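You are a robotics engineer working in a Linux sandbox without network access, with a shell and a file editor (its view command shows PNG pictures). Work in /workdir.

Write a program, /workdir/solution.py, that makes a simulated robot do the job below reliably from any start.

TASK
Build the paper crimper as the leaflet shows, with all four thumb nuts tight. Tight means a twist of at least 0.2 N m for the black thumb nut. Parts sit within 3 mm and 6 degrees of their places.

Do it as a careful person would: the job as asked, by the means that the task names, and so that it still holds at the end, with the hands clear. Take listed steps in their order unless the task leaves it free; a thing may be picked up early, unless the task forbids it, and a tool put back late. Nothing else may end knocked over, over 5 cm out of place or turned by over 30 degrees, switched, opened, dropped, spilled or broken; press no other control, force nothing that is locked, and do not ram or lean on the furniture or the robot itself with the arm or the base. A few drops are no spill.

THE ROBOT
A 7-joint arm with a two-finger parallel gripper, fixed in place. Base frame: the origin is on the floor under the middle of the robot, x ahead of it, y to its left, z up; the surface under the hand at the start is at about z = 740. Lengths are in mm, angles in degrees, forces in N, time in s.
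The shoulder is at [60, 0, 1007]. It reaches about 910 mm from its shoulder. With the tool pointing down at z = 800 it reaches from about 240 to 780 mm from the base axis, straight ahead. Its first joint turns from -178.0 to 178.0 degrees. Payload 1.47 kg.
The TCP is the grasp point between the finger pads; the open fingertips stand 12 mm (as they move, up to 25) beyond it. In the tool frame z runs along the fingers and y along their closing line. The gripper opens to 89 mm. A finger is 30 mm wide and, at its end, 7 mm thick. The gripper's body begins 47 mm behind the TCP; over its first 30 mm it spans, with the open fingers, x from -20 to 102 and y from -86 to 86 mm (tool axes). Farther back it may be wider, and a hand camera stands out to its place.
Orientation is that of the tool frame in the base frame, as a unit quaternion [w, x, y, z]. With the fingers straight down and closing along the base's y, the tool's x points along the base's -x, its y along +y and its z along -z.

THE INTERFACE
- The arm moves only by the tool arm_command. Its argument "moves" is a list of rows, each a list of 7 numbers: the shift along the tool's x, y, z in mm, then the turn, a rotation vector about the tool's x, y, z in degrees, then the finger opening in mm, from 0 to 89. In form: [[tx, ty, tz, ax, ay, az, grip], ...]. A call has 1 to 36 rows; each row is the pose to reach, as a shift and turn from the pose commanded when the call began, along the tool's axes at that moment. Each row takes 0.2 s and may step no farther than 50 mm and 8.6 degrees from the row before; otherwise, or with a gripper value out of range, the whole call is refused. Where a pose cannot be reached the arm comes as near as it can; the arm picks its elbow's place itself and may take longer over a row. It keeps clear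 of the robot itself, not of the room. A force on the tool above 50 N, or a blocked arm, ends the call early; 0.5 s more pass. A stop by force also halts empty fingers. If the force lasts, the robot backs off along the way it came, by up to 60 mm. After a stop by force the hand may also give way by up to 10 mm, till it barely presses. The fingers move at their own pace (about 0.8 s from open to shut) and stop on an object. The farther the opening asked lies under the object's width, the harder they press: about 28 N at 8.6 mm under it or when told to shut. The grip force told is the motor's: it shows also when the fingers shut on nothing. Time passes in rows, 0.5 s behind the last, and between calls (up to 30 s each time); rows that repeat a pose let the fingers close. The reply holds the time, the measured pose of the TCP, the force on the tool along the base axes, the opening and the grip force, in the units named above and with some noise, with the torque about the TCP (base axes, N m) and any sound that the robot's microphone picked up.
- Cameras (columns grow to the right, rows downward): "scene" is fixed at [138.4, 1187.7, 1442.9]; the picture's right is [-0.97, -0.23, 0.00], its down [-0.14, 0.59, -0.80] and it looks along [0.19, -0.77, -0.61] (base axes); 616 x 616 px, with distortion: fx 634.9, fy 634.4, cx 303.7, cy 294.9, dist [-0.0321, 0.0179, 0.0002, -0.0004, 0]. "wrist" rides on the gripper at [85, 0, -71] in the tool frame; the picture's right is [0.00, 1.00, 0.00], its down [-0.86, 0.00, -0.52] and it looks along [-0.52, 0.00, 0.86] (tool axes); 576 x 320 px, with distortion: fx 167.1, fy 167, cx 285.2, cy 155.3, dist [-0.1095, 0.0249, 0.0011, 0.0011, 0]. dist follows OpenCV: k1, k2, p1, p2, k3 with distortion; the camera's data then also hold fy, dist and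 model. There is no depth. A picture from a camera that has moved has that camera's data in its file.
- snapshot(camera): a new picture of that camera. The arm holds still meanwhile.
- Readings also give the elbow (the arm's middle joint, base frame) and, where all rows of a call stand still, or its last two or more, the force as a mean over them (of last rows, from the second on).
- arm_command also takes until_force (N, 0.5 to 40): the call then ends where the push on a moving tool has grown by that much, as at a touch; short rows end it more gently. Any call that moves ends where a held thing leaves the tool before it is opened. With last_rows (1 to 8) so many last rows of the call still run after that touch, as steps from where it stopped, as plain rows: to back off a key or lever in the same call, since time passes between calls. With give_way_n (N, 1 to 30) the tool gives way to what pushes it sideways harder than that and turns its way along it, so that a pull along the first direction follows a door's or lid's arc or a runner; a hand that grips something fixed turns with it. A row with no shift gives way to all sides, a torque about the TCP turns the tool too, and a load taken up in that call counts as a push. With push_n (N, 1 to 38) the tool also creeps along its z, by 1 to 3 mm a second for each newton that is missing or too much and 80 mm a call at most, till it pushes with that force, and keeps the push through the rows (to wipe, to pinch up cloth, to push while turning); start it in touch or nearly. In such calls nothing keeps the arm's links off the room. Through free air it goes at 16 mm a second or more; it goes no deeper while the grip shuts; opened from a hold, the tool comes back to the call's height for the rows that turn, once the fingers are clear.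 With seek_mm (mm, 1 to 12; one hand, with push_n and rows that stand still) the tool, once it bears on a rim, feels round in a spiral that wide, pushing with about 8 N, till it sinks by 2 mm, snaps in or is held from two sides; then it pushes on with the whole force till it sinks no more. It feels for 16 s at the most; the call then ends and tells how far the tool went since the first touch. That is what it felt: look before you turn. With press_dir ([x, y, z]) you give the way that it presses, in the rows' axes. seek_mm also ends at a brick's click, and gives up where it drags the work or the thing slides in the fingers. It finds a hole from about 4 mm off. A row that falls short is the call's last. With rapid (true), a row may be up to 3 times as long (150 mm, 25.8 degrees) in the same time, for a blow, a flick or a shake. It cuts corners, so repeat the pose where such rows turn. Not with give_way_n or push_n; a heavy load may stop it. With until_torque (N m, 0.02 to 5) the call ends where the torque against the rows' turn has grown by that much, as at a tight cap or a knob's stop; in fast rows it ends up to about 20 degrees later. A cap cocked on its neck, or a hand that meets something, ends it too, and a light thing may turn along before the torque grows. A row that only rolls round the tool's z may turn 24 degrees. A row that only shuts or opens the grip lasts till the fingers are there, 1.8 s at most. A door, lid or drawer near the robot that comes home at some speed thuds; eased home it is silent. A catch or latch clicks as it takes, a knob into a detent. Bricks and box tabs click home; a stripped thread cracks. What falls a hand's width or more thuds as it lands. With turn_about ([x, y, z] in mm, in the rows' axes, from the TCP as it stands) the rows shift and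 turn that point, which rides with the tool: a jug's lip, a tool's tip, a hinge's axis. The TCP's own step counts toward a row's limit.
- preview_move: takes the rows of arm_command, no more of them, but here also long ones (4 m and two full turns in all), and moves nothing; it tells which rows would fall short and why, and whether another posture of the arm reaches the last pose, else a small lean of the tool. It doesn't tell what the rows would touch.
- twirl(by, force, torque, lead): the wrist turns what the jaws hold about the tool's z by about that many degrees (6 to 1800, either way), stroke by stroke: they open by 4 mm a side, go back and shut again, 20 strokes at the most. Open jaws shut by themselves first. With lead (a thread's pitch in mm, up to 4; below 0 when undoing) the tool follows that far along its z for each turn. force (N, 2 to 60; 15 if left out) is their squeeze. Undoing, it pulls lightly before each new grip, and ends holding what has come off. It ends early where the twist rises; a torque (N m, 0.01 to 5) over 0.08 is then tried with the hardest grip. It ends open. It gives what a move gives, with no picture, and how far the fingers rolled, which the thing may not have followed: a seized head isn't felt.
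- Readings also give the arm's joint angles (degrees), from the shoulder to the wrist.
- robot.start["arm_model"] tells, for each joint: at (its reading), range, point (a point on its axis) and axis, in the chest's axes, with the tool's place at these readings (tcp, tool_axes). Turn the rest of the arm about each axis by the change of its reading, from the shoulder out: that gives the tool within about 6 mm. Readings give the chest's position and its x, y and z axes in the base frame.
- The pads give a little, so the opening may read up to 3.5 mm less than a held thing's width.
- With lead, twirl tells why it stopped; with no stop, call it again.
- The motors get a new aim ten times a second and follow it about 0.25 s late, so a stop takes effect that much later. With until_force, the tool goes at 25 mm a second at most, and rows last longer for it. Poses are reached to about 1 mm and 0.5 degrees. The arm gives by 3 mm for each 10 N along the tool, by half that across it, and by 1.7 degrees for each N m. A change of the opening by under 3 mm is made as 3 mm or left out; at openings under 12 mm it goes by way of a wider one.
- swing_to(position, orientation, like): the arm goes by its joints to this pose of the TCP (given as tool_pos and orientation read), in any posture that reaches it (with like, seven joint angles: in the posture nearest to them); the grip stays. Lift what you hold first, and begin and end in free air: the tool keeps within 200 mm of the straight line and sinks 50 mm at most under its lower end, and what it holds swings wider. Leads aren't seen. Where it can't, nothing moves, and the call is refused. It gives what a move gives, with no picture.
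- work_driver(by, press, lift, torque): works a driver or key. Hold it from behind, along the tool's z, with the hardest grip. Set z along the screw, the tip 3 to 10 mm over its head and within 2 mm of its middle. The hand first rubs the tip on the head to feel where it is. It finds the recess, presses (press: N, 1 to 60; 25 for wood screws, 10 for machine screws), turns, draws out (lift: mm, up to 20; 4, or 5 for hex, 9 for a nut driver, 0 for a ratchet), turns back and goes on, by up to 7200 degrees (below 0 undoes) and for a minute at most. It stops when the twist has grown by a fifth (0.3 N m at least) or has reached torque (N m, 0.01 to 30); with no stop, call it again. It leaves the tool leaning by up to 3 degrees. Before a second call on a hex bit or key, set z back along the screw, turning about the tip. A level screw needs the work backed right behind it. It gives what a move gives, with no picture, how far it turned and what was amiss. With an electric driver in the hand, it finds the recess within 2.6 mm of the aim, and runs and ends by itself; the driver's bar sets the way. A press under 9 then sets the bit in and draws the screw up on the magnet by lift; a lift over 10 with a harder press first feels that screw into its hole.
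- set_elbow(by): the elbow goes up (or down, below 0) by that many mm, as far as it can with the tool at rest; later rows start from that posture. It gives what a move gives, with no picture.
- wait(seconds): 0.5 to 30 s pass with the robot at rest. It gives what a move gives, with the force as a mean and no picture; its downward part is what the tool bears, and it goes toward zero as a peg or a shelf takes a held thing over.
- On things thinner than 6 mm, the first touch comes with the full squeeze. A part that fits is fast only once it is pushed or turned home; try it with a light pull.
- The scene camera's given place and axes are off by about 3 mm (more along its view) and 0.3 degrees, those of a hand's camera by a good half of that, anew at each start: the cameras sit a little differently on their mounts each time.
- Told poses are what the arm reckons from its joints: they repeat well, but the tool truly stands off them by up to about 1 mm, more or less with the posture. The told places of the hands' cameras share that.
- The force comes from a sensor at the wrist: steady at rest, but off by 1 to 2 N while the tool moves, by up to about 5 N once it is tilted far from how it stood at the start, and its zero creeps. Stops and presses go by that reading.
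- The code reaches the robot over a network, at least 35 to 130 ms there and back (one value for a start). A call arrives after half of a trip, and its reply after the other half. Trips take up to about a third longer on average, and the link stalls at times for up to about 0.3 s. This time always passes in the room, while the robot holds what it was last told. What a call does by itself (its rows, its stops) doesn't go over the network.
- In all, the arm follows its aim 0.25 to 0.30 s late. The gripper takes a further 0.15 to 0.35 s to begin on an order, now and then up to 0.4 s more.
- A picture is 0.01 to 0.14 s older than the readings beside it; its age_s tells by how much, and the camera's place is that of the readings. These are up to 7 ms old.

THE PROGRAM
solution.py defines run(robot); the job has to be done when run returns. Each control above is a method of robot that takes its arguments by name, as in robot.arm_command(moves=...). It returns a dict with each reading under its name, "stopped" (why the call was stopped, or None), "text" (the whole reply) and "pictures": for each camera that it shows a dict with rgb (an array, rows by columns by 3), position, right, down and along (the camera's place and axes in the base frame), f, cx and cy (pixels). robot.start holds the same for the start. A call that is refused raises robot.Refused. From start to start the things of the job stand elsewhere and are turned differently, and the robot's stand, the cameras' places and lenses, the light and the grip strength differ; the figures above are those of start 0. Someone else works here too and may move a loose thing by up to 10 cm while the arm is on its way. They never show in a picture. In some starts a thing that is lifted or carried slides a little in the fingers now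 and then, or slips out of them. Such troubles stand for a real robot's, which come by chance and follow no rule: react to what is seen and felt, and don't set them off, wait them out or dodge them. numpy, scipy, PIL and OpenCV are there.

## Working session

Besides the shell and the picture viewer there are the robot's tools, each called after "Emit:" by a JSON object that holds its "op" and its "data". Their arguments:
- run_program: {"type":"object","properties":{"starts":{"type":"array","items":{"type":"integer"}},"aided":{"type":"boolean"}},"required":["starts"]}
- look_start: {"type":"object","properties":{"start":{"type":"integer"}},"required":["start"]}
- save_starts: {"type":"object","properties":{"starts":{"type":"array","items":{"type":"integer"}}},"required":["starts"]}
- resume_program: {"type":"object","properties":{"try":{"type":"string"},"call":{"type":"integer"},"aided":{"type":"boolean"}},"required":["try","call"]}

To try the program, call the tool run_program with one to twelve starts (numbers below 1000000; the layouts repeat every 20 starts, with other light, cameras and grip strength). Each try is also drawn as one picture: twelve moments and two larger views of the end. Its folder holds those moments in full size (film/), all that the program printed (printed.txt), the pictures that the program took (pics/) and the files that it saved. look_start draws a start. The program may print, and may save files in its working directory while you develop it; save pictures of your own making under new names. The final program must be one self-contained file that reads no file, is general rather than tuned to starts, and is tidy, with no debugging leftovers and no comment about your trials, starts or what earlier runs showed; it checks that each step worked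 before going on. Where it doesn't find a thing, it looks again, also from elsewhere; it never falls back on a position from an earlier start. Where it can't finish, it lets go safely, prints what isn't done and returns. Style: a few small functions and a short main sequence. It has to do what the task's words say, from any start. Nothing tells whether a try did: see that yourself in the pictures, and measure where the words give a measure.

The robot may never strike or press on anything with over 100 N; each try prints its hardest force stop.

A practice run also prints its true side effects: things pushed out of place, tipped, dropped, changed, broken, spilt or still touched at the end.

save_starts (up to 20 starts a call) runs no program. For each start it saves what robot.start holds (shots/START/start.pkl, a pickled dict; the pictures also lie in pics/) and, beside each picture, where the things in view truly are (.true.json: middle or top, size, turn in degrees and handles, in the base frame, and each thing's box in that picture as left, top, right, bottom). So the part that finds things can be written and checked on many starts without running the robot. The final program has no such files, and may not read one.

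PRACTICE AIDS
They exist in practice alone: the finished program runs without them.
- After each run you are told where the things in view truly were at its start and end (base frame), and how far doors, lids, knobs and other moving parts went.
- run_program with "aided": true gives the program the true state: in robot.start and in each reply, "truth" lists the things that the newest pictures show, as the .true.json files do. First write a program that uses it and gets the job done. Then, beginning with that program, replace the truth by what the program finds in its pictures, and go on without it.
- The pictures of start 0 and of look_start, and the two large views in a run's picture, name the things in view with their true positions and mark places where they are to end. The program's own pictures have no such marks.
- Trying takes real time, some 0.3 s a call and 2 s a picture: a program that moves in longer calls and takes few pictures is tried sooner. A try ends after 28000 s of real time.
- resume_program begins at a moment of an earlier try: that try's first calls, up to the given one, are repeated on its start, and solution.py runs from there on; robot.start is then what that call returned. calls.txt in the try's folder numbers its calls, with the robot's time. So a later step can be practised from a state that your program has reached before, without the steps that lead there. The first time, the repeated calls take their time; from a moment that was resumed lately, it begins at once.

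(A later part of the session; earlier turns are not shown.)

View /workdir/view/p.png

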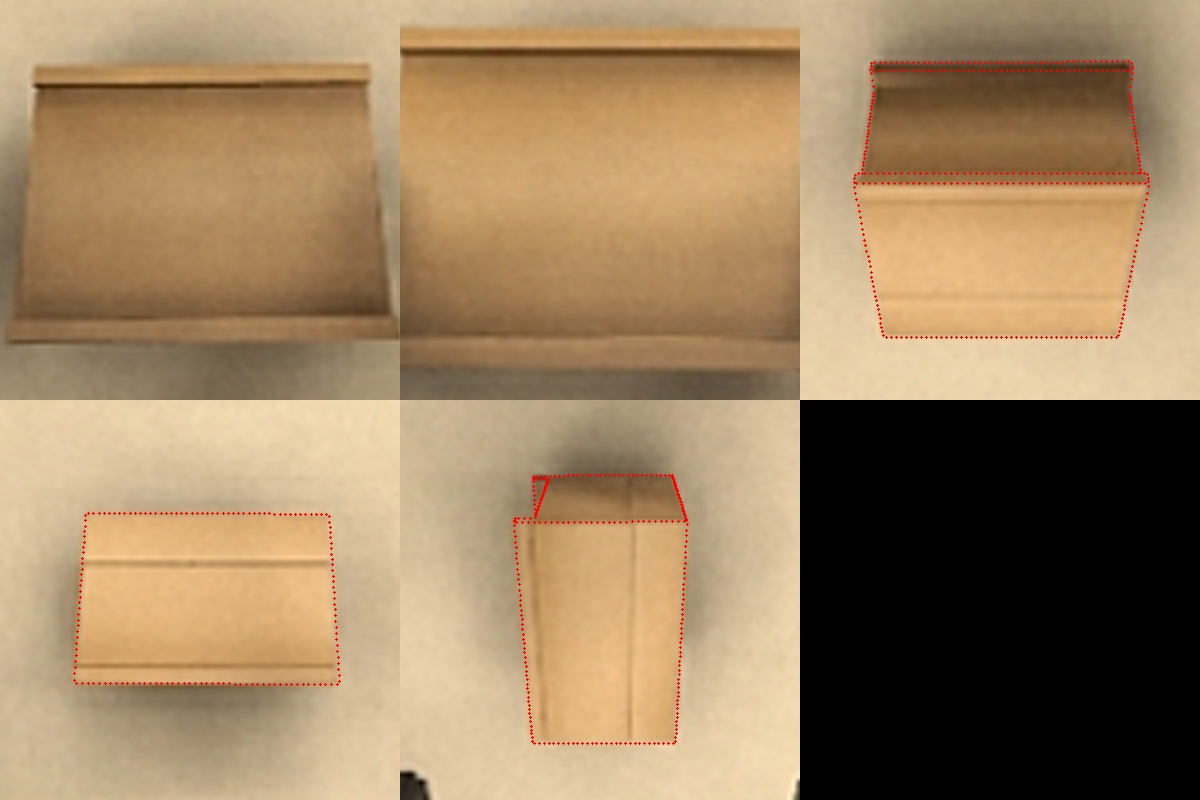

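```bash
cd /workdir; ls; wc -l src/*.py
```

```text
cal17.npy
col.py
ed.py
geo.py
hz.py
keep_016.py
lg.sh
lib0.py
log.txt
m1.py
m2.py
m3.py
meas.py
mk.sh
mkt.sh
mont.py
pic.py
pics
runs
shots
sm.py
solution.py
src
src_017
start0
t1.py
t2.py
t3.py
t4.py
t5.py
t6.py
t7.py
t_det.py
t_leaf.py
t_loc.py
view
  148 src/a_geometry.py
  123 src/b_vision.py
   99 src/c_models.py
  113 src/d_arm.py
   78 src/e_find.py
  192 src/f_bench.py
  370 src/g_job.py
    8 src/x_exp.py
    3 src/x_fast.py
   23 src/x_tumble.py
   63 src/z_debug.py
 1220 total
```

```bash
cd /workdir; cat src/a_geometry.py src/b_*.py src/c_models.py
```

```text
import contextlib
import functools
import itertools
import operator
from dataclasses import dataclass

import cv2
import numpy as np
from scipy.spatial.transform import Rotation


# ---------------------------------------------------------------- poses and shapes

def pose(shift=(0, 0, 0), turn=(0, 0, 0)):
    """A 4x4 pose from a shift in mm and a rotation vector in degrees."""
    T = np.eye(4)
    T[:3, :3] = Rotation.from_rotvec(np.array(turn, float), degrees=True).as_matrix()
    T[:3, 3] = shift
    return T


def flat(x, y, z, yaw=0.0):
    return pose((x, y, z), (0, 0, yaw))


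def twist(T):
    """The shift and the rotation vector of a pose, as six numbers."""
    return np.r_[T[:3, 3], Rotation.from_matrix(T[:3, :3]).as_rotvec(degrees=True)]


def apply(T, points):
    return np.asarray(points, float) @ T[:3, :3].T + T[:3, 3]


def heading(v):
    return np.degrees(np.arctan2(v[1], v[0]))


def wrap(angle, period=360.0):
    return (angle + period / 2) % period - period / 2


def unit(v):
    return v / np.maximum(np.linalg.norm(v, axis=-1, keepdims=True), 1e-9)


inv = np.linalg.inv
norm = np.linalg.norm
first = operator.itemgetter(0)


class Prism:
    """A convex prism over an anticlockwise outline, with points sampled on its edges and faces."""

    def __init__(self, outline, z0, z1, place=np.eye(4), smooth=False, paint=None):
        a = np.array(outline, float)
        b = np.roll(a, -1, 0)
        self.paint = paint
        out = unit(np.c_[(b - a)[:, 1], (a - b)[:, 0], np.zeros(len(a))])
        up = np.array([0, 0, 1.0])
        self.normals = np.vstack([out, up, -up]) @ place[:3, :3].T
        self.offsets = np.r_[(out[:, :2] * a).sum(1), z1, -z0] + self.normals @ place[:3, 3]
        edges, faces = [], []
        for i in range(len(a)):
            lines = [(np.r_[a[i], z1], np.r_[b[i], z1], up, False), (np.r_[a[i], z0], np.r_[b[i], z0], -up, False),
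                     (np.r_[a[i], z0], np.r_[a[i], z1], out[i - 1], smooth)]
            for p, q, other, soft in lines:
                for s in spread(norm(q - p), 1.5) if norm(q - p) > 0.2 else []:
                    edges.append(np.r_[p + s * (q - p), unit(q - p), out[i], other, soft])
            for s, t in itertools.product(spread(norm(b[i] - a[i]), 4), spread(z1 - z0, 4)):
                faces.append(np.r_[a[i] + s * (b[i] - a[i]), z0 + t * (z1 - z0), out[i]])
        low, size = a.min(0), np.ptp(a, axis=0)
        for st in itertools.product(spread(size[0], 4), spread(size[1], 4)):
            p = low + st * size
            if (((p - a) * out[:, :2]).sum(1) < 0).all():
                faces += [np.r_[p, z1, up], np.r_[p, z0, -up]]
        self.edges, self.faces = np.array(edges), np.array(faces)
        for table in (self.edges, self.faces):
            table[:, :3] = apply(place, table[:, :3])
            for k in range(3, table.shape[1] - 2, 3):
                table[:, k:k + 3] = table[:, k:k + 3] @ place[:3, :3].T

    def distance(self, points):
        return (points @ self.normals.T - self.offsets).max(-1)

    def hides(self, points, eye):
        """Whether the prism lies between each of the points and the eye."""
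        outside = points @ self.normals.T - self.offsets + 0.02
        closing = (points - eye) @ self.normals.T
        cross = outside / np.where(np.abs(closing) < 1e-9, 1e-9, closing)
        enter = np.where(closing > -1e-9, cross, 0).max(1)
        leave = np.where(closing > -1e-9, 1, cross).min(1)
        return enter < leave


def spread(length, step):
    """Evenly spread fractions of a length, about one for each step."""
    n = max(1, round(length / step))
    return (np.arange(n) + 0.5) / n


def box(x0, x1, y0, y1, z0, z1, **kw):
    return Prism([(x0, y0), (x1, y0), (x1, y1), (x0, y1)], z0, z1, **kw)


def circle(radius, n):
    angles = np.arange(n) * 2 * np.pi / n
    return radius * np.c_[np.cos(angles), np.sin(angles), np.zeros(n)]


def cylinder(radius, z0, z1, x=0, y=0, **kw):
    return Prism(circle(radius, 24 if radius < 10 else 48)[:, :2] + (x, y), z0, z1, smooth=True, **kw)


def hole(radius, z, x=0, y=0):
    return cylinder(radius, z + 0.06, z + 0.08, x, y)


class Shape:
    """A thing as a union of prisms."""

    def __init__(self, *prisms):
        self.prisms = prisms
        edges, faces, paints = [], [], []
        for prism in prisms:
            others = [p for p in prisms if p is not prism]
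            edges.append(prism.edges[self.distance(prism.edges[:, :3], others) > 0.03])
            faces.append(prism.faces[self.distance(prism.faces[:, :3], others) > 0.1])
            paints += [prism.paint] * len(faces[-1])
        self.edges, self.faces, self.paints = np.vstack(edges), np.vstack(faces), np.array(paints)
        self.radius = norm(self.edges[:, :3], axis=1).max()

    def distance(self, points, prisms=None):
        prisms = self.prisms if prisms is None else prisms
        return np.min([p.distance(points) for p in prisms] + [np.full(len(points), np.inf)], axis=0)

    def hides(self, points, eye):
        return np.any([p.hides(points, eye) for p in self.prisms], axis=0)

    def outline(self, eye):
        """The edge points, with their tangents, that are seen from the eye."""
        e = self.edges
        one, other = [((eye - e[:, :3]) * e[:, k:k + 3]).sum(1) > 0 for k in (6, 9)]
        e = e[np.where(e[:, 12] > 0, one ^ other, one | other)]
        e = e[~self.hides(e[:, :3], eye)]
        return e[:, :3], e[:, 3:6]


# ---------------------------------------------------------------- pictures

class View:
    """A picture freed of its distortion, with its camera's pose and the shapes that are known to block its sight."""

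    def __init__(self, picture, camera, blockers=()):
        self.camera, self.blockers = camera, list(blockers)
        size = np.array(picture['rgb'].shape[1::-1])
        self.focal, self.middle = picture['f'], size / 2 + 40
        lens = np.array([[self.focal, 0, picture['cx']], [0, picture.get('fy', self.focal), picture['cy']], [0, 0, 1]])
        ideal = np.array([[self.focal, 0, self.middle[0]], [0, self.focal, self.middle[1]], [0, 0, 1]])
        dist = np.array(picture.get('dist', np.zeros(5)), float)
        source = cv2.initUndistortRectifyMap(lens, dist, None, ideal, (size + 80).tolist(), cv2.CV_32FC2)[0]
        self.rgb = sample(picture['rgb'].astype(np.float32), source).clip(0)
        self.covered = np.pad(((source > 3) & (source < size - 4)).all(-1)[1:-1, 1:-1], 1).astype(np.float32)

    @property
    def eye(self):
        return self.camera[:3, 3]

    def project(self, points):
        q = (points - self.eye) @ self.camera[:3, :3]
        return np.clip(q[..., :2] / np.maximum(q[..., 2:], 1e-3), -150, 150) * self.focal + self.middle

    def sees(self, points):
        seen = sample(self.covered, self.project(points)[None])[0] > 0.5
        for shape, T in self.blockers:
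            back = inv(T)
            seen[seen] = ~shape.hides(apply(back, points[seen]), apply(back, self.eye))
        return seen


def sample(image, uv):
    if not uv.size:
        return np.zeros(uv.shape[:2] + image.shape[2:])
    return cv2.remap(image, uv.astype(np.float32), None, cv2.INTER_CUBIC, borderMode=cv2.BORDER_REPLICATE)


def clear_edges(view, shape, T):
    """The edge points of a shape that are seen and stand apart, with their places and normals in the picture."""
    points, tangents = shape.outline(apply(inv(T), view.eye))
    uv = view.project(apply(T, points))
    along = unit(view.project(apply(T, points + 0.1 * tangents)) - uv)
    across = along[:, ::-1] * [1, -1]
    sideways, lengthways = (np.abs((uv * v).sum(1)[:, None] - v @ uv.T) for v in (across, along))
    crowded = ((lengthways < 1.2) & (sideways > 0.35) & (sideways < 2.6)).any(1)
    keep = view.sees(apply(T, points)) & ~crowded
    return points[keep], uv[keep], across[keep]


def match_edges(view, shape, T, reach):
    """Model edge points, their normals in the picture, where the picture's edge lies and how sharp it is."""
    points, uv, across = clear_edges(view, shape, T)
    steps = np.arange(-reach - 1, reach + 1.01, 0.25)
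    line, along = uv[:, None] + steps[:, None] * across[:, None], across[:, None, ::-1] * [1, -1]
    profile = np.mean([sample(view.rgb, line + s * along) for s in (-0.8, 0, 0.8)], axis=0)
    slope = norm(profile[:, 6:] - profile[:, :-6], axis=-1)
    mid, steps = slope[:, 1:-1], steps[4:-4]
    peak = (mid >= slope[:, :-2]) & (mid > slope[:, 2:])
    best = (peak * np.sqrt(mid) * np.exp(-0.5 * (steps / reach) ** 2)).argmax(1)
    rows = np.arange(len(best))
    before, top, after = (slope[rows, best + k] for k in range(3))
    offset = steps[best] + 0.25 * np.clip(0.5 * (before - after) / np.minimum(before - 2 * top + after, -1e-6), -1, 1)
    sharpness = peak[rows, best] * np.clip((top - 4) / (8 + 0.12 * profile.mean(-1).min(1)), 0, 1)
    return points, across, uv + offset[:, None] * across, sharpness


def solve(misfit, x, sigma, scale):
    """Robust Gauss-Newton steps on misfit(x), in pixels with weights, under a prior of zero mean."""
    for _ in range(3):
        r, weight = misfit(x)
        J = np.array([(misfit(x + 0.01 * e)[0] - r) / 0.01 for e in np.eye(len(x))]).T
        w = weight / (1 + (r / scale) ** 2) ** 2 / scale ** 2 / 4
        prior = 1 / np.square(sigma)
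        x = x - np.linalg.solve(J.T @ (J * w[:, None]) + np.diag(prior), J.T @ (w * r) + prior * x)
    return x


def edge_misfit(views, matches, T):
    errors = [((view.project(apply(T, p)) - uv) * n).sum(1) for view, (p, n, uv, _) in zip(views, matches)]
    return np.concatenate(errors), np.concatenate([m[3] for m in matches])


def agreement(errors, weights):
    return (weights * (np.abs(errors) < 0.6)).sum() / max(len(errors), 10)


def refine(view, shape, T, sigma, frame):
    """The share of edges that agree, and the pose near T that fits them best; sigma holds in the frame."""
    x = np.zeros(6)

    def moved(x):
        return frame @ pose(x[:3], x[3:]) @ inv(frame) @ T
    for reach in (3, 2, 1.5):
        matches = [match_edges(view, shape, moved(x), reach)]
        x = solve(lambda x: edge_misfit([view], matches, moved(x)), x, sigma, reach / 3)
    return agreement(*edge_misfit([view], matches, moved(x))), moved(x)


def search(view, shape, T, sigma, frame):
    """The two poses on a grid round T whose outlines lie best on the picture's edges."""
    coarse = max(1, sigma[0] / 7.5)
    smooth = coarse * cv2.GaussianBlur(np.log(view.rgb + 15), (0, 0), 0.8 * coarse)
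    slopes = cv2.Sobel(smooth, -1, 1, 0), cv2.Sobel(smooth, -1, 0, 1)
    steps = coarse * np.repeat([1.5, np.degrees(2 / shape.radius)], 3)
    axes = [step * np.arange(-n, n + 1) for step, n in zip(steps, (2.5 * np.array(sigma) / steps).astype(int))]
    shifts, found = np.array(list(itertools.product(*axes[:3]))) @ frame[:3, :3].T, []
    for turn in itertools.product(*axes[3:]):
        U = frame @ pose(turn=turn) @ inv(frame) @ T
        points, _, across = (a[::2] for a in clear_edges(view, shape, U))
        uv = view.project(apply(U, points) + shifts[:, None])
        strength = norm(sample(slopes[0], uv) * across[:, :1] + sample(slopes[1], uv) * across[:, 1:], axis=-1)
        score = np.minimum(strength, 0.8).sum(1) / max(len(points), 10)
        found.append((score.max(), pose(shifts[score.argmax()]) @ U))
    return [U for _, U in sorted(found, key=first, reverse=True)[:2]]


def locate(view, shape, T, sigma, frame=None):
    """As refine, but also from starts as far off as sigma allows."""
    frame = T if frame is None else frame
    return max((refine(view, shape, U, sigma, frame) for U in [T] + search(view, shape, T, sigma, frame)), key=first)


# ---------------------------------------------------------------- the kit and the hand

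TABLE = 740.3
PLATE = 14.0
ROD_TOP = 131.5
RODS = [(x, y) for y in (-68, 68) for x in (-26, 26)]
ALONG_Y = pose(turn=(-90, 0, 0))
SIDE, END, OVER = (90, 0, 0), (0, 90, 0), (180, 0, 0)


def side_block(height, paint, notch_below, notch_above):
    below, above = 5.2 * notch_below, height - 5.2 * notch_above
    half = [(37, 0), (37, height), *[(5.7, height)] * notch_above, (3, above), (3, below), *[(5.7, 0)] * notch_below]
    return Shape(*[Prism(half, -11, 11, place=flat(0, 0, 0, yaw) @ pose(turn=SIDE), paint=paint) for yaw in (0, 180)],
                 box(-3, 3, -11, 11, below, above, paint=paint), *[hole(3.7, z, x) for z in (-0.14, height) for x in (-26, 26)])


def roller(*knob):
    return Shape(cylinder(15, -55, 55, place=ALONG_Y, paint='grey'), cylinder(5, -82, 82, place=ALONG_Y), *knob)


@dataclass(frozen=True, eq=False)
class Kind:
    """A kind of part: its widths across y and x, how high the fingertips take it, the turn about z after
    which it looks the same (0 if it is round), and the turns in which it may come to lie when it falls."""
    name: str
    shape: Shape
    widths: tuple
    tip: float
    period: float
    tumbles: tuple = ()

    @property
    def paint(self):
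        return self.shape.prisms[0].paint

    @property
    def lies(self):
        """Its poses over the table; the first is the one in which it is laid out."""
        if self in ROLLERS:
            return [pose((0, 0, height)) for height in (25, 16, 33)]
        return [np.eye(4)] + [lying(self.shape, pose(turn=turn)) for turn in self.tumbles]


def lying(shape, turned):
    """The pose in which a shape, so turned, lies on the plane z = 0 with its middle over the origin."""
    points = apply(turned, shape.edges[:, :3])
    return pose(-(points.min(0) + points.max(0) * [1, 1, 0]) / [2, 2, 1]) @ turned


BLACK = Kind('black side block', side_block(26, 'black', False, True), (22, 74), 17, 180, (SIDE, END, OVER))
WHITE = Kind('white side block', side_block(31, 'grey', True, True), (22, 74), 22, 180, (SIDE, END))
TEAL = Kind('teal side block', side_block(28, 'teal', True, False), (22, 74), 19, 180, (SIDE, END, OVER))
KNOB = Kind('knob roller', roller(cylinder(18.3, -103, -89, place=ALONG_Y, paint='red')), (None, 30), -8, 360)
PLAIN = Kind('plain roller', roller(), (None, 30), -8, 180)
FEED = Kind('feed block', Shape(box(-35, 35, -22, 22, 0, 40, paint='wood'), box(-35, 35, 22, 26, 0, 45, paint='wood'),
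                                box(-35, 35, -26, -22, 0, 45, paint='wood')), (52, 70), 22, 180, (SIDE, END, OVER))
BUFFER = Kind('yellow buffer', Shape(cylinder(9, 0, 14, paint='yellow'), hole(3.6, 14), hole(3.6, -0.14)), (18, 18), 3, 0, (SIDE,))
BRIDGE = Kind('crimper bridge', Shape(box(-13, 13, -57, 57, 0, 8, paint='grey'), box(-37, 37, 57, 79, 0, 9, paint='grey'),
                                      box(-37, 37, -79, -57, 0, 9, paint='grey'), *[hole(3.9, 9, *rod) for rod in RODS]),
              (None, 26), 2, 180)
NUT = Kind('black thumb nut', Shape(cylinder(12.25, 4, 15, paint='black'), cylinder(7, 0, 4), hole(3, 15), hole(3, -0.14)),
           (24.5, 24.5), 4, 0, (SIDE, OVER))
BASE = Kind('base', Shape(box(-95, 95, -110, 110, 0, 11.6, paint='navy'), *[cylinder(2.9, 11.6, ROD_TOP - 1, *rod) for rod in RODS]),
            (), 0, 180)
KINDS = [BRIDGE, KNOB, PLAIN, FEED, WHITE, TEAL, BLACK, NUT, BUFFER]
ROLLERS = (KNOB, PLAIN)

REST = Shape(box(-17, 17, -76, 76, -25, -20), box(-17, 17, 62, 76, -20, 2), box(-17, 17, -76, -62, -20, 2))
LEAFLET = Shape(Prism([(0, -3), (265, 180), (0, 250)], -215, 215, place=pose(turn=-120 * unit(np.ones(3)))))
STEPS = ([(BLACK, (0, y, PLATE)) for y in (-68, 68)] + [(KNOB, (0, 0, PLATE + 26))] +
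         [(WHITE, (0, y, PLATE + 26)) for y in (-68, 68)] + [(PLAIN, (0, 0, PLATE + 57))] +
         [(TEAL, (0, y, PLATE + 57)) for y in (-68, 68)] + [(FEED, (x, 0, PLATE)) for x in (55, -55)] +
         [(BUFFER, (*rod, PLATE + 85)) for rod in RODS] + [(BRIDGE, (0, 0, PLATE + 99))] +
         [(NUT, (*rod, PLATE + 108)) for rod in RODS])

SHOULDER = np.array([60.0, 0.0, 1007.0])
MOUNT = pose((85.1, 0.2, -70.3), (0, -31.15, 0)) @ pose(turn=(0, 0, 90))
DOWN = pose(turn=(180, 0, 0))


def fingertip(gap):
    """How far the fingertips stand beyond the TCP."""
    return np.sqrt(55 ** 2 - (gap / 2 - 9) ** 2) - 30


@functools.lru_cache
def hand(gap, pad=0.0, whole=True):
    """The gripper at this opening, in the tool frame, grown by pad; the whole includes the camera and the wrist."""
    tip, inner = fingertip(gap), gap / 2
    spans = [(-28, 28, -52, 52, -150, -47), (-54, -28, -17, 17, -117, -81)]
    spans += [(74, 110, -13, 13, -100, -65), (-55, 55, -55, 55, -300, -150)] * whole
    for side in (1, -1):
        for half, thick, z0, z1 in [(15, 7, tip - 10, tip), (15, 14, tip - 42, tip - 10), (15, 22, -60, tip - 42),
                                    (7, 42 + (89 - gap) / 7, -75, tip - 55)]:
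            spans.append((-half, half, *sorted([side * inner, side * (inner + thick)]), z0, z1))
    return Shape(*[box(*(np.array(span) + pad * np.array([-1, 1] * 3))) for span in spans])
```

```bash
cd /workdir; cat src/d_arm.py src/e_find.py src/f_bench.py
```

```text
# ---------------------------------------------------------------- the arm

REACH = 643.0


class Arm:
    """Moves the tool to poses in the base frame and takes calibrated pictures."""

    def __init__(self, robot):
        self.robot, self.mount, self.grip, self.bias = robot, MOUNT, 89.0, np.array([-0.7, 0, 0])
        self.take(robot.start)

    def take(self, reply, aim=None):
        """Notes a reply. The joints move in small steps, so the aim is only drawn part way to the measured pose."""
        w, x, y, z = reply['orientation']
        self.reply, self.gap = reply, reply['finger_gap']
        self.pose = pose(reply['tool_pos'], Rotation.from_quat([x, y, z, w]).as_rotvec(degrees=True))
        self.aim = self.pose
        if aim is not None:
            if reply['stopped']:
                aim = pose((0, 0, self.pose[2, 3] - aim[2, 3])) @ aim
            off = twist(inv(aim) @ self.pose)
            if norm(off[:3]) < 2.5 and norm(off[3:]) < 1:
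                self.aim = aim @ pose(*np.split(off * (0.2 if norm(reply['force']) < 3.5 else 0), 2))
        return reply['stopped']

    def follow(self, path, **options):
        """Goes through the poses, one for each row; returns whether it got to the last."""
        for k in range(0, len(path), 36):
            rows = [[*map(float, twist(inv(self.aim) @ T)), float(self.grip)] for T in path[k:k + 36]]
            if self.take(self.robot.arm_command(moves=rows, **options), path[k:k + 36][-1]):
                return False
        return norm((self.pose - path[-1])[:3, 3]) < 4

    def move(self, target, step=30, **options):
        return self.follow(line(self.aim, target, step), **options)

    def shift(self, by, step=30, **options):
        return self.move(pose(by) @ self.aim, step, **options)

    def travel(self, target, height):
        """Goes up to a height, across, and down to the target; returns whether it got there."""
        start, end = [within_reach(T, max(height, T[2, 3])) for T in (self.aim, target)]
        self.follow(line(self.aim, start, 25) + [within_reach(T, T[2, 3]) for T in line(start, end, 40)])
        if self.reply['stopped']:
            return False
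        self.raise_elbow()
        return self.move(target, 20)

    def raise_elbow(self):
        """Brings the elbow back over the line from shoulder to hand, from which it drifts."""
        joints = list(self.reply['joint angles'])
        if abs(joints[2]) > 20:
            joints[0], joints[2], joints[4] = heading(self.aim[:3, 3] - SHOULDER), 0, 0
            x, y, z, w = Rotation.from_matrix(self.aim[:3, :3]).as_quat().tolist()
            with contextlib.suppress(self.robot.Refused):
                self.take(self.robot.swing_to(position=self.aim[:3, 3].tolist(), orientation=[w, x, y, z], like=joints), self.aim)

        self.grip = opening
        self.follow([self.aim] * 2)

    def look(self):
        picture = self.robot.snapshot(camera='wrist')['pictures']['wrist']
        self.pose = camera_pose(picture) @ inv(MOUNT)
        return View(picture, self.pose @ self.mount, [(hand(round(self.gap), 1.2, whole=False), self.pose)])


def camera_pose(picture):
    axes = Rotation.from_matrix(np.array([picture['right'], picture['down'], picture['along']]).T)
    return pose(picture['position'], axes.as_rotvec(degrees=True))


def wrist_roll(T):
    """The hand camera's heading from the arm's own, which is nearly the last joint's angle."""
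    return wrap(heading(T[:3, 0]) - heading(T[:3, 3] - SHOULDER))


def stretch(T):
    """How far the wrist stands from the shoulder."""
    flange = T[:3, 3] - 247 * T[:3, 2] - SHOULDER
    along = flange @ T[:3, 2]
    return np.hypot(along, norm(flange - along * T[:3, 2]) - 76)


def reachable(T):
    return 160 < stretch(T) < REACH and abs(wrist_roll(T)) < 150


def within_reach(T, height):
    """The pose at this height, drawn in or pushed out till the arm reaches it with ease."""
    T = pose((0, 0, height - T[2, 3])) @ T
    outward = unit((T[:3, 3] - SHOULDER) * [1, 1, 0])
    while stretch(T) > REACH - 3 and norm((T[:3, 3] - SHOULDER)[:2]) > 400:
        T = pose(-4 * outward) @ T
    while norm((T[:3, 3] - 247 * T[:3, 2] - SHOULDER)[:2]) < 230:
        T = pose(4 * outward) @ T
    return T


def line(start, end, step):
    """Poses from start to end on a straight line, rolling the way that the wrist allows."""
    turn = wrist_roll(end) - wrist_roll(start) + wrap(heading(end[:3, 3] - SHOULDER) - heading(start[:3, 3] - SHOULDER))
    rest = twist(inv(flat(0, 0, 0, turn) @ start) @ end)[3:]
    shift = end[:3, 3] - start[:3, 3]
    n = int(max(1, np.ceil(norm(shift) / step), np.ceil((abs(turn) + norm(rest)) / 8)))
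    path = []
    for s in np.arange(1, n + 1) / n:
        path.append(flat(0, 0, 0, s * turn) @ start @ pose(turn=s * rest))
        path[-1][:3, 3] = start[:3, 3] + s * shift
    return path


# ---------------------------------------------------------------- finding things on the table

CELL = 2.0
ON_TABLE = (5, 5, 0.01, 0.01, 0.01, 4)


def hull(points):
    return cv2.convexHull(np.round(points * 8).astype(np.int32))


def paint_masks(view, table):
    """Where the picture shows each paint, judged against the colour of the table round a pose on it."""
    free = view.covered.astype(np.uint8)
    for shape, T in view.blockers:
        for prism in shape.prisms:
            points = apply(T, prism.edges[:, :3])
            points = points[(points - view.eye) @ view.camera[:3, 2] > 5]
            if len(points):
                cv2.fillConvexPoly(free, hull(view.project(points)), 0, shift=3)
    spots = apply(table, np.mgrid[-200:181:20, -600:601:20, :1].reshape(3, -1).T)
    colour = np.median(sample(view.rgb, view.project(spots[view.sees(spots)])[None])[0], axis=0)
    r, g, b = cv2.split(np.log((cv2.GaussianBlur(view.rgb, (0, 0), 0.6) + 2) / (colour + 2)))
    red, blue, cool, dark = r - g, b - g, b - r, g < np.log(0.56)
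    plain = np.abs(red) < 0.35
    masks = {'navy': dark & plain & (cool > 0.29), 'black': dark & plain & (cool > -0.15) & (cool < 0.36),
             'grey': ~dark & plain & (cool > 0.075), 'wood': plain & (cool < -0.17) & (blue > -0.45),
             'yellow': plain & (blue < -0.38), 'teal': red < -0.4, 'red': red > 0.4, 'table': ~dark & (np.abs(cool) < 0.075)}
    return {paint: (mask * free).astype(np.float32) for paint, mask in masks.items()}


def templates(shape, T, eye, level, half):
    """Weights for the paints of a shape as it appears, seen from the eye, on the plane z = level."""
    def draw(points):
        points = apply(T, points)
        seen = eye[:2] + (points[:, :2] - eye[:2]) * ((eye[2] - level) / (eye[2] - points[:, 2:]))
        return cv2.fillConvexPoly(np.zeros((2 * half + 1,) * 2, np.uint8), hull((seen - T[:2, 3]) / CELL + half), 1, shift=3)
    whole, tops = 0, {}
    for prism in (p for p in shape.prisms if p.paint):
        whole = whole | draw(prism.edges[:, :3])
        upward = prism.faces[prism.faces[:, 3:] @ T[2, :3] > 0.5, :3]
        tops[prism.paint] = tops.get(prism.paint, 0) | draw(upward)
    ring = cv2.dilate(whole, np.ones((7, 7))) - whole
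    weights = {paint: top / top.sum() / len(tops) for paint, top in tops.items()}
    main = shape.prisms[0].paint
    weights[main] = weights[main] - ring / ring.sum()
    return {paint: w.astype(np.float32) for paint, w in weights.items()}


def candidates(view, masks, kind, lie, area):
    """Scores and places on the table, within area(points), at which the paints match a kind that lies so."""
    painted = kind.shape.faces[kind.shape.paints != None]  # noqa: E711
    body = apply(lie, painted[:, :3])
    level = TABLE + body[:, 2].max()
    half = int((norm(body[:, :2], axis=1).max() + body[:, 2].max() + 12) / CELL)
    span = min(1.5 * (view.eye[2] - level), 1100) + half * CELL
    centre = view.eye[:2] + view.camera[:2, 2] * min(view.eye[2] - level, 900)
    xs, ys = (np.arange(c - span, c + span, CELL) for c in centre)
    grid = np.stack([*np.meshgrid(xs, ys), np.full((len(ys), len(xs)), level)], -1)
    uv = view.project(grid).astype(np.float32)
    maps = {p: cv2.remap(masks[p], uv, None, cv2.INTER_LINEAR) for p in set(kind.shape.paints) - {None}}
    blobs = ((maps[kind.paint] > 0.5) & area(grid)).astype(np.uint8)
    top_cells = (painted[:, 3:] @ lie[2, :3] > 0.5).sum() * (3 / CELL) ** 2
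    yaws = np.arange(0, max(kind.period, 1) if abs(lie[2, 2]) > 0.5 else 180, np.clip(300 / half, 4, 10))
    found = []
    for x, y, w, h, cells in cv2.connectedComponentsWithStats(blobs)[2][1:]:
        if cells < 0.5 * top_cells:
            continue
        window = np.s_[y:y + h + 2 * half, x:x + w + 2 * half]
        crops = {p: cv2.copyMakeBorder(m, *[half] * 4, cv2.BORDER_CONSTANT)[window] for p, m in maps.items()}
        matches = []
        for yaw in yaws:
            T = flat(xs[x + w // 2], ys[y + h // 2], TABLE, yaw) @ lie
            score = sum(cv2.matchTemplate(crops[p], weights, cv2.TM_CCORR)
                        for p, weights in templates(kind.shape, T, view.eye, level, half).items())
            i, j = np.unravel_index(score.argmax(), score.shape)
            matches.append((score[i, j], flat(xs[x + j], ys[y + i], TABLE, yaw)))
        found.append(max(matches, key=first))
    return sorted(found, key=first, reverse=True)
# ---------------------------------------------------------------- what is known of the bench

NEAR = 300.0
UNSURE = 1000.0


class Trouble(Exception):
    """A step cannot be done."""


@dataclass(eq=False)
class Part:
    """A part with its pose, the way it lies, and a doubt that grows with the distance it was seen from."""
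    kind: Kind
    pose: np.ndarray
    lie: np.ndarray = None
    doubt: float = NEAR


def separation(shape, T, other, U):
    """About the least distance between two shapes, up to 30; below zero where they overlap."""
    least = 30.0
    for a, b, there in ((shape, other, inv(U) @ T), (other, shape, inv(T) @ U)):
        points = apply(there, a.faces[:, :3])
        least = b.distance(points[norm(points, axis=1) < b.radius + 30]).min(initial=least)
    return least


def overlap(a, b):
    """Whether two loose parts would take up the same piece of the table."""
    shares = []
    for one, other in ((a, b), (b, a)):
        points = apply(one.pose, one.kind.shape.faces[::5, :3])
        points[:, 2] = apply(other.pose, other.kind.shape.faces[:, :3].mean(0))[2]
        shares.append((other.kind.shape.distance(apply(inv(other.pose), points)) < 0.5).mean())
    return max(shares) > 0.12


def measure(view, part, fallen):
    """The quality of fit and the part as this view shows it; a fallen part may lean on something."""
    shape, ground = part.kind.shape, part.pose @ inv(part.lie)
    quality, T = locate(view, shape, part.pose, ON_TABLE, ground)
    if fallen:
        sigma = (2, 2, 3, 4, 0.01, 2) if part.kind in ROLLERS else (2, 2, 3, 6, 6, 2)
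        leaning = refine(view, shape, refine(view, shape, T, sigma, ground)[1], sigma, ground)
        quality, T = max((quality, T), (leaning[0] - 0.1, leaning[1]), key=first)
    return quality, Part(part.kind, T, part.lie, max(norm(T[:3, 3] - view.eye), NEAR))


def sightings(view, masks, kind, area, fallen):
    """The parts of a kind that the view shows on the table, the best fitting first."""
    shape, found = kind.shape, []
    for lie in kind.lies if fallen else kind.lies[:1]:
        tops = apply(lie, shape.faces[shape.faces[:, 3:] @ lie[2, :3] > 0.5, :3]) * [1.2, 1.1, 1]
        for score, ground in candidates(view, masks, kind, lie, area):
            round_it = view.project(apply(ground, circle(shape.radius + 12, 24)))
            if (score < (0.66 if fallen or kind in ROLLERS else 0.78) or view.sees(apply(ground, tops)).mean() < 0.92 or
                    sample(masks['table'], round_it[None]).mean() < 0.35):
                continue
            ways = [ground @ flat(0, 0, 0, yaw) @ lie for yaw in ((0, 180) if abs(lie[2, 2]) < 0.5 else (0,))]
            quality, part = max((measure(view, Part(kind, T, lie), fallen) for T in ways), key=first)
            if quality > 0.5:
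                found.append((quality, part))
            elif part.doubt > NEAR:
                found.append((quality, Part(kind, ground @ lie, lie, part.doubt + UNSURE)))
    return [part for _, part in sorted(found, key=first, reverse=True)]


class Bench:
    """The base, the parts built onto it (in its frame), and the loose things as last seen."""

    def __init__(self, base, leaflet):
        self.base, self.table, self.leaflet = base, base, leaflet
        self.built, self.loose, self.rests, self.misses, self.fallen = [], [], {}, [], set()
        spots = apply(base, np.mgrid[-150:101:25, -500:501:25, :1].reshape(3, -1).T)
        self.spots = spots[np.abs(norm((spots - SHOULDER)[:, :2], axis=1) - 520) < 140]
        self.bare = np.zeros(len(self.spots))

    @property
    def seat(self):
        """Where the next part belongs, in the base's frame."""
        return pose(STEPS[len(self.built)][1])

    def assembly(self):
        return [(BASE.shape, self.base)] + [(p.kind.shape, self.base @ p.pose) for p in self.built]

    def obstacles(self, near=None, but=None):
        loose = [(REST, T) for T in self.rests.values()] + [(p.kind.shape, p.pose) for p in self.loose if p is not but]
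        return [(shape, T) for shape, T in self.assembly() + [(LEAFLET, self.leaflet)] + loose
                if near is None or norm((T - near)[:2, 3]) < shape.radius + 260]

    def scan(self, view):
        """Notes the bare table and the loose parts that the view shows, and returns the parts."""
        view.blockers += self.assembly() + [(LEAFLET, self.leaflet)]
        masks, seen = paint_masks(view, self.table), []
        patches = self.spots[:, None] + np.vstack([circle(20, 6), circle(45, 14)])
        self.bare = np.maximum(self.bare, sample(masks['table'], view.project(patches)).mean(1))

        def area(points):
            x, y, _ = np.moveaxis(apply(inv(self.table), points), -1, 0)
            steep = norm(points[..., :2] - view.eye[:2], axis=-1) < 1.5 * (view.eye[2] - TABLE)
            return steep & (np.abs(x - 50) < 350) & (np.abs(y) < 700) & (norm(points[..., :2], axis=-1) > 170)

        def outranks(old, new):
            larger = old.kind.paint == new.kind.paint and KINDS.index(old.kind) < KINDS.index(new.kind)
            return old in seen or old.doubt < new.doubt or (larger and new.doubt > NEAR)
        for kind in KINDS:
            if any(k is kind for k, _ in STEPS[len(self.built):]):
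                for part in sightings(view, masks, kind, area, kind in self.fallen):
                    clash = [p for p in self.loose if overlap(p, part)]
                    if not any(outranks(p, part) for p in clash):
                        seen.append(part)
                        self.loose = [p for p in self.loose if p not in clash] + [part]
                        if kind in ROLLERS and kind not in self.fallen and part.doubt < UNSURE:
                            self.rests[kind] = part.pose
        return seen

    def forget(self, part):
        self.loose = [p for p in self.loose if p is not part]

    def likeliest(self, kind, spot):
        """The loose part of a kind that is surest, was missed least often and lies nearest."""
        def cost(part):
            at = part.pose[:2, 3]
            return (part.doubt > UNSURE) * 1500 + sum(norm(at - miss) < 25 for miss in self.misses) * 1000 + norm(at - spot[:2])
        return min((p for p in self.loose if p.kind is kind), key=cost, default=None)


def find_base(arm):
    """The rough pose of the base, with its x pointing away from the robot."""
    for attempt in range(4):
        picture = arm.robot.snapshot(camera='scene')['pictures']['scene']
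        for view in (View(picture, camera_pose(picture)), arm.look()):
            middle = view.eye + view.camera[:3, 2] * (TABLE - view.eye[2]) / view.camera[2, 2]
            masks = paint_masks(view, pose(middle))
            for score, T in candidates(view, masks, BASE, np.eye(4), lambda p: np.abs(norm(p[..., :2], axis=-1) - 550) < 350):
                if score > 0.7:
                    return T if T[:2, 0] @ T[:2, 3] > 0 else T @ flat(0, 0, 0, 180)
        arm.travel(pose(SHOULDER * [1, 1, 0]) @ flat(0, 0, 0, 60 - 40 * attempt) @ flat(400, 0, 1030, 120) @ DOWN, 1030)
    raise Trouble('the base was not found')


def calibrate(arm, base):
    """Looks at the base from four sides and fits the hand camera's mount; returns the base's exact pose and the views."""
    views, tools = [], []
    for roll, height in [(135, 215), (45, 175), (-45, 215), (-135, 175)]:
        side = heading(base[:3, 3] - SHOULDER) + roll
        arm.travel(within_reach(flat(*base[:2, 3], TABLE, side) @ pose((-25, 0, 0)) @ DOWN, TABLE + height), TABLE + 175)
        views.append(arm.look())
        tools.append(arm.pose)
    x = np.zeros(10)

    def placed(x):
        for view, tool in zip(views, tools):
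            view.camera = tool @ MOUNT @ pose(x[4:7], x[7:])
        return base @ flat(*x[:4])
    for reach in (14, 8, 4, 2, 1.5):
        T = placed(x)
        matches = [match_edges(view, BASE.shape, T, reach) for view in views]
        x = solve(lambda x: edge_misfit(views, matches, placed(x)), x, (20, 20, 0.1, 5, 2, 2, 2, 0.4, 0.4, 0.4), reach / 3)
    if agreement(*edge_misfit(views, matches, placed(x))) < 0.3:
        raise Trouble('the base could not be measured')
    arm.mount = MOUNT @ pose(x[4:7], x[7:])
    return placed(x), views


def find_leaflet(base, views):
    """The pose of the leaflet behind the base: bare table shows just outside its foot and sides, and none inside."""
    foot, sides = [(0, y, 8) for y in range(-200, 201, 20)], [(0, y, z) for y in (-203, 203) for z in range(15, 90, 10)]
    leaning = pose(turn=(0, 35, 0))
    inside = apply(leaning, foot + sides)
    outside = np.vstack([np.multiply(foot, (1, 1.07, 0)) - (9, 0, 0), apply(leaning, np.multiply(sides, (1, 1.07, 1)))])
    shifts = np.mgrid[120:270:3, -150:151:5, :1].reshape(3, -1).T
    tables, found = [paint_masks(view, base)['table'] for view in views], []
    for yaw in np.arange(-18, 19, 1.5):
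        score = sum(sign * sample(table, view.project(apply(base, apply(flat(0, 0, 0, yaw), points) + shifts[:, None]))).mean(1)
                    for view, table in zip(views, tables) for sign, points in ((1, outside), (-1, inside)))
        found.append((score.max(), base @ flat(*shifts[score.argmax()], yaw)))
    return max(found, key=first)[1]


def survey(arm, bench, round_=0):
    """Looks over the table beside the base, from other places in each round."""
    arm.grip = 89
    for y in np.array([-380, -130, 130, 380]) + (0, 70, -70)[round_ % 3]:
        spot = apply(bench.table, (-60 + 30 * (round_ % 2), y, 0))
        side = min((heading(bench.table[:3, 0]) + k for k in (0, 180)), key=lambda a: abs(wrap(a - heading(spot - SHOULDER))))
        for lean in (0, 30):
            arm.travel(within_reach(flat(*spot, side) @ pose(turn=(0, -lean, 0)) @ DOWN, TABLE + 240), TABLE + 200)
            bench.scan(arm.look())
```

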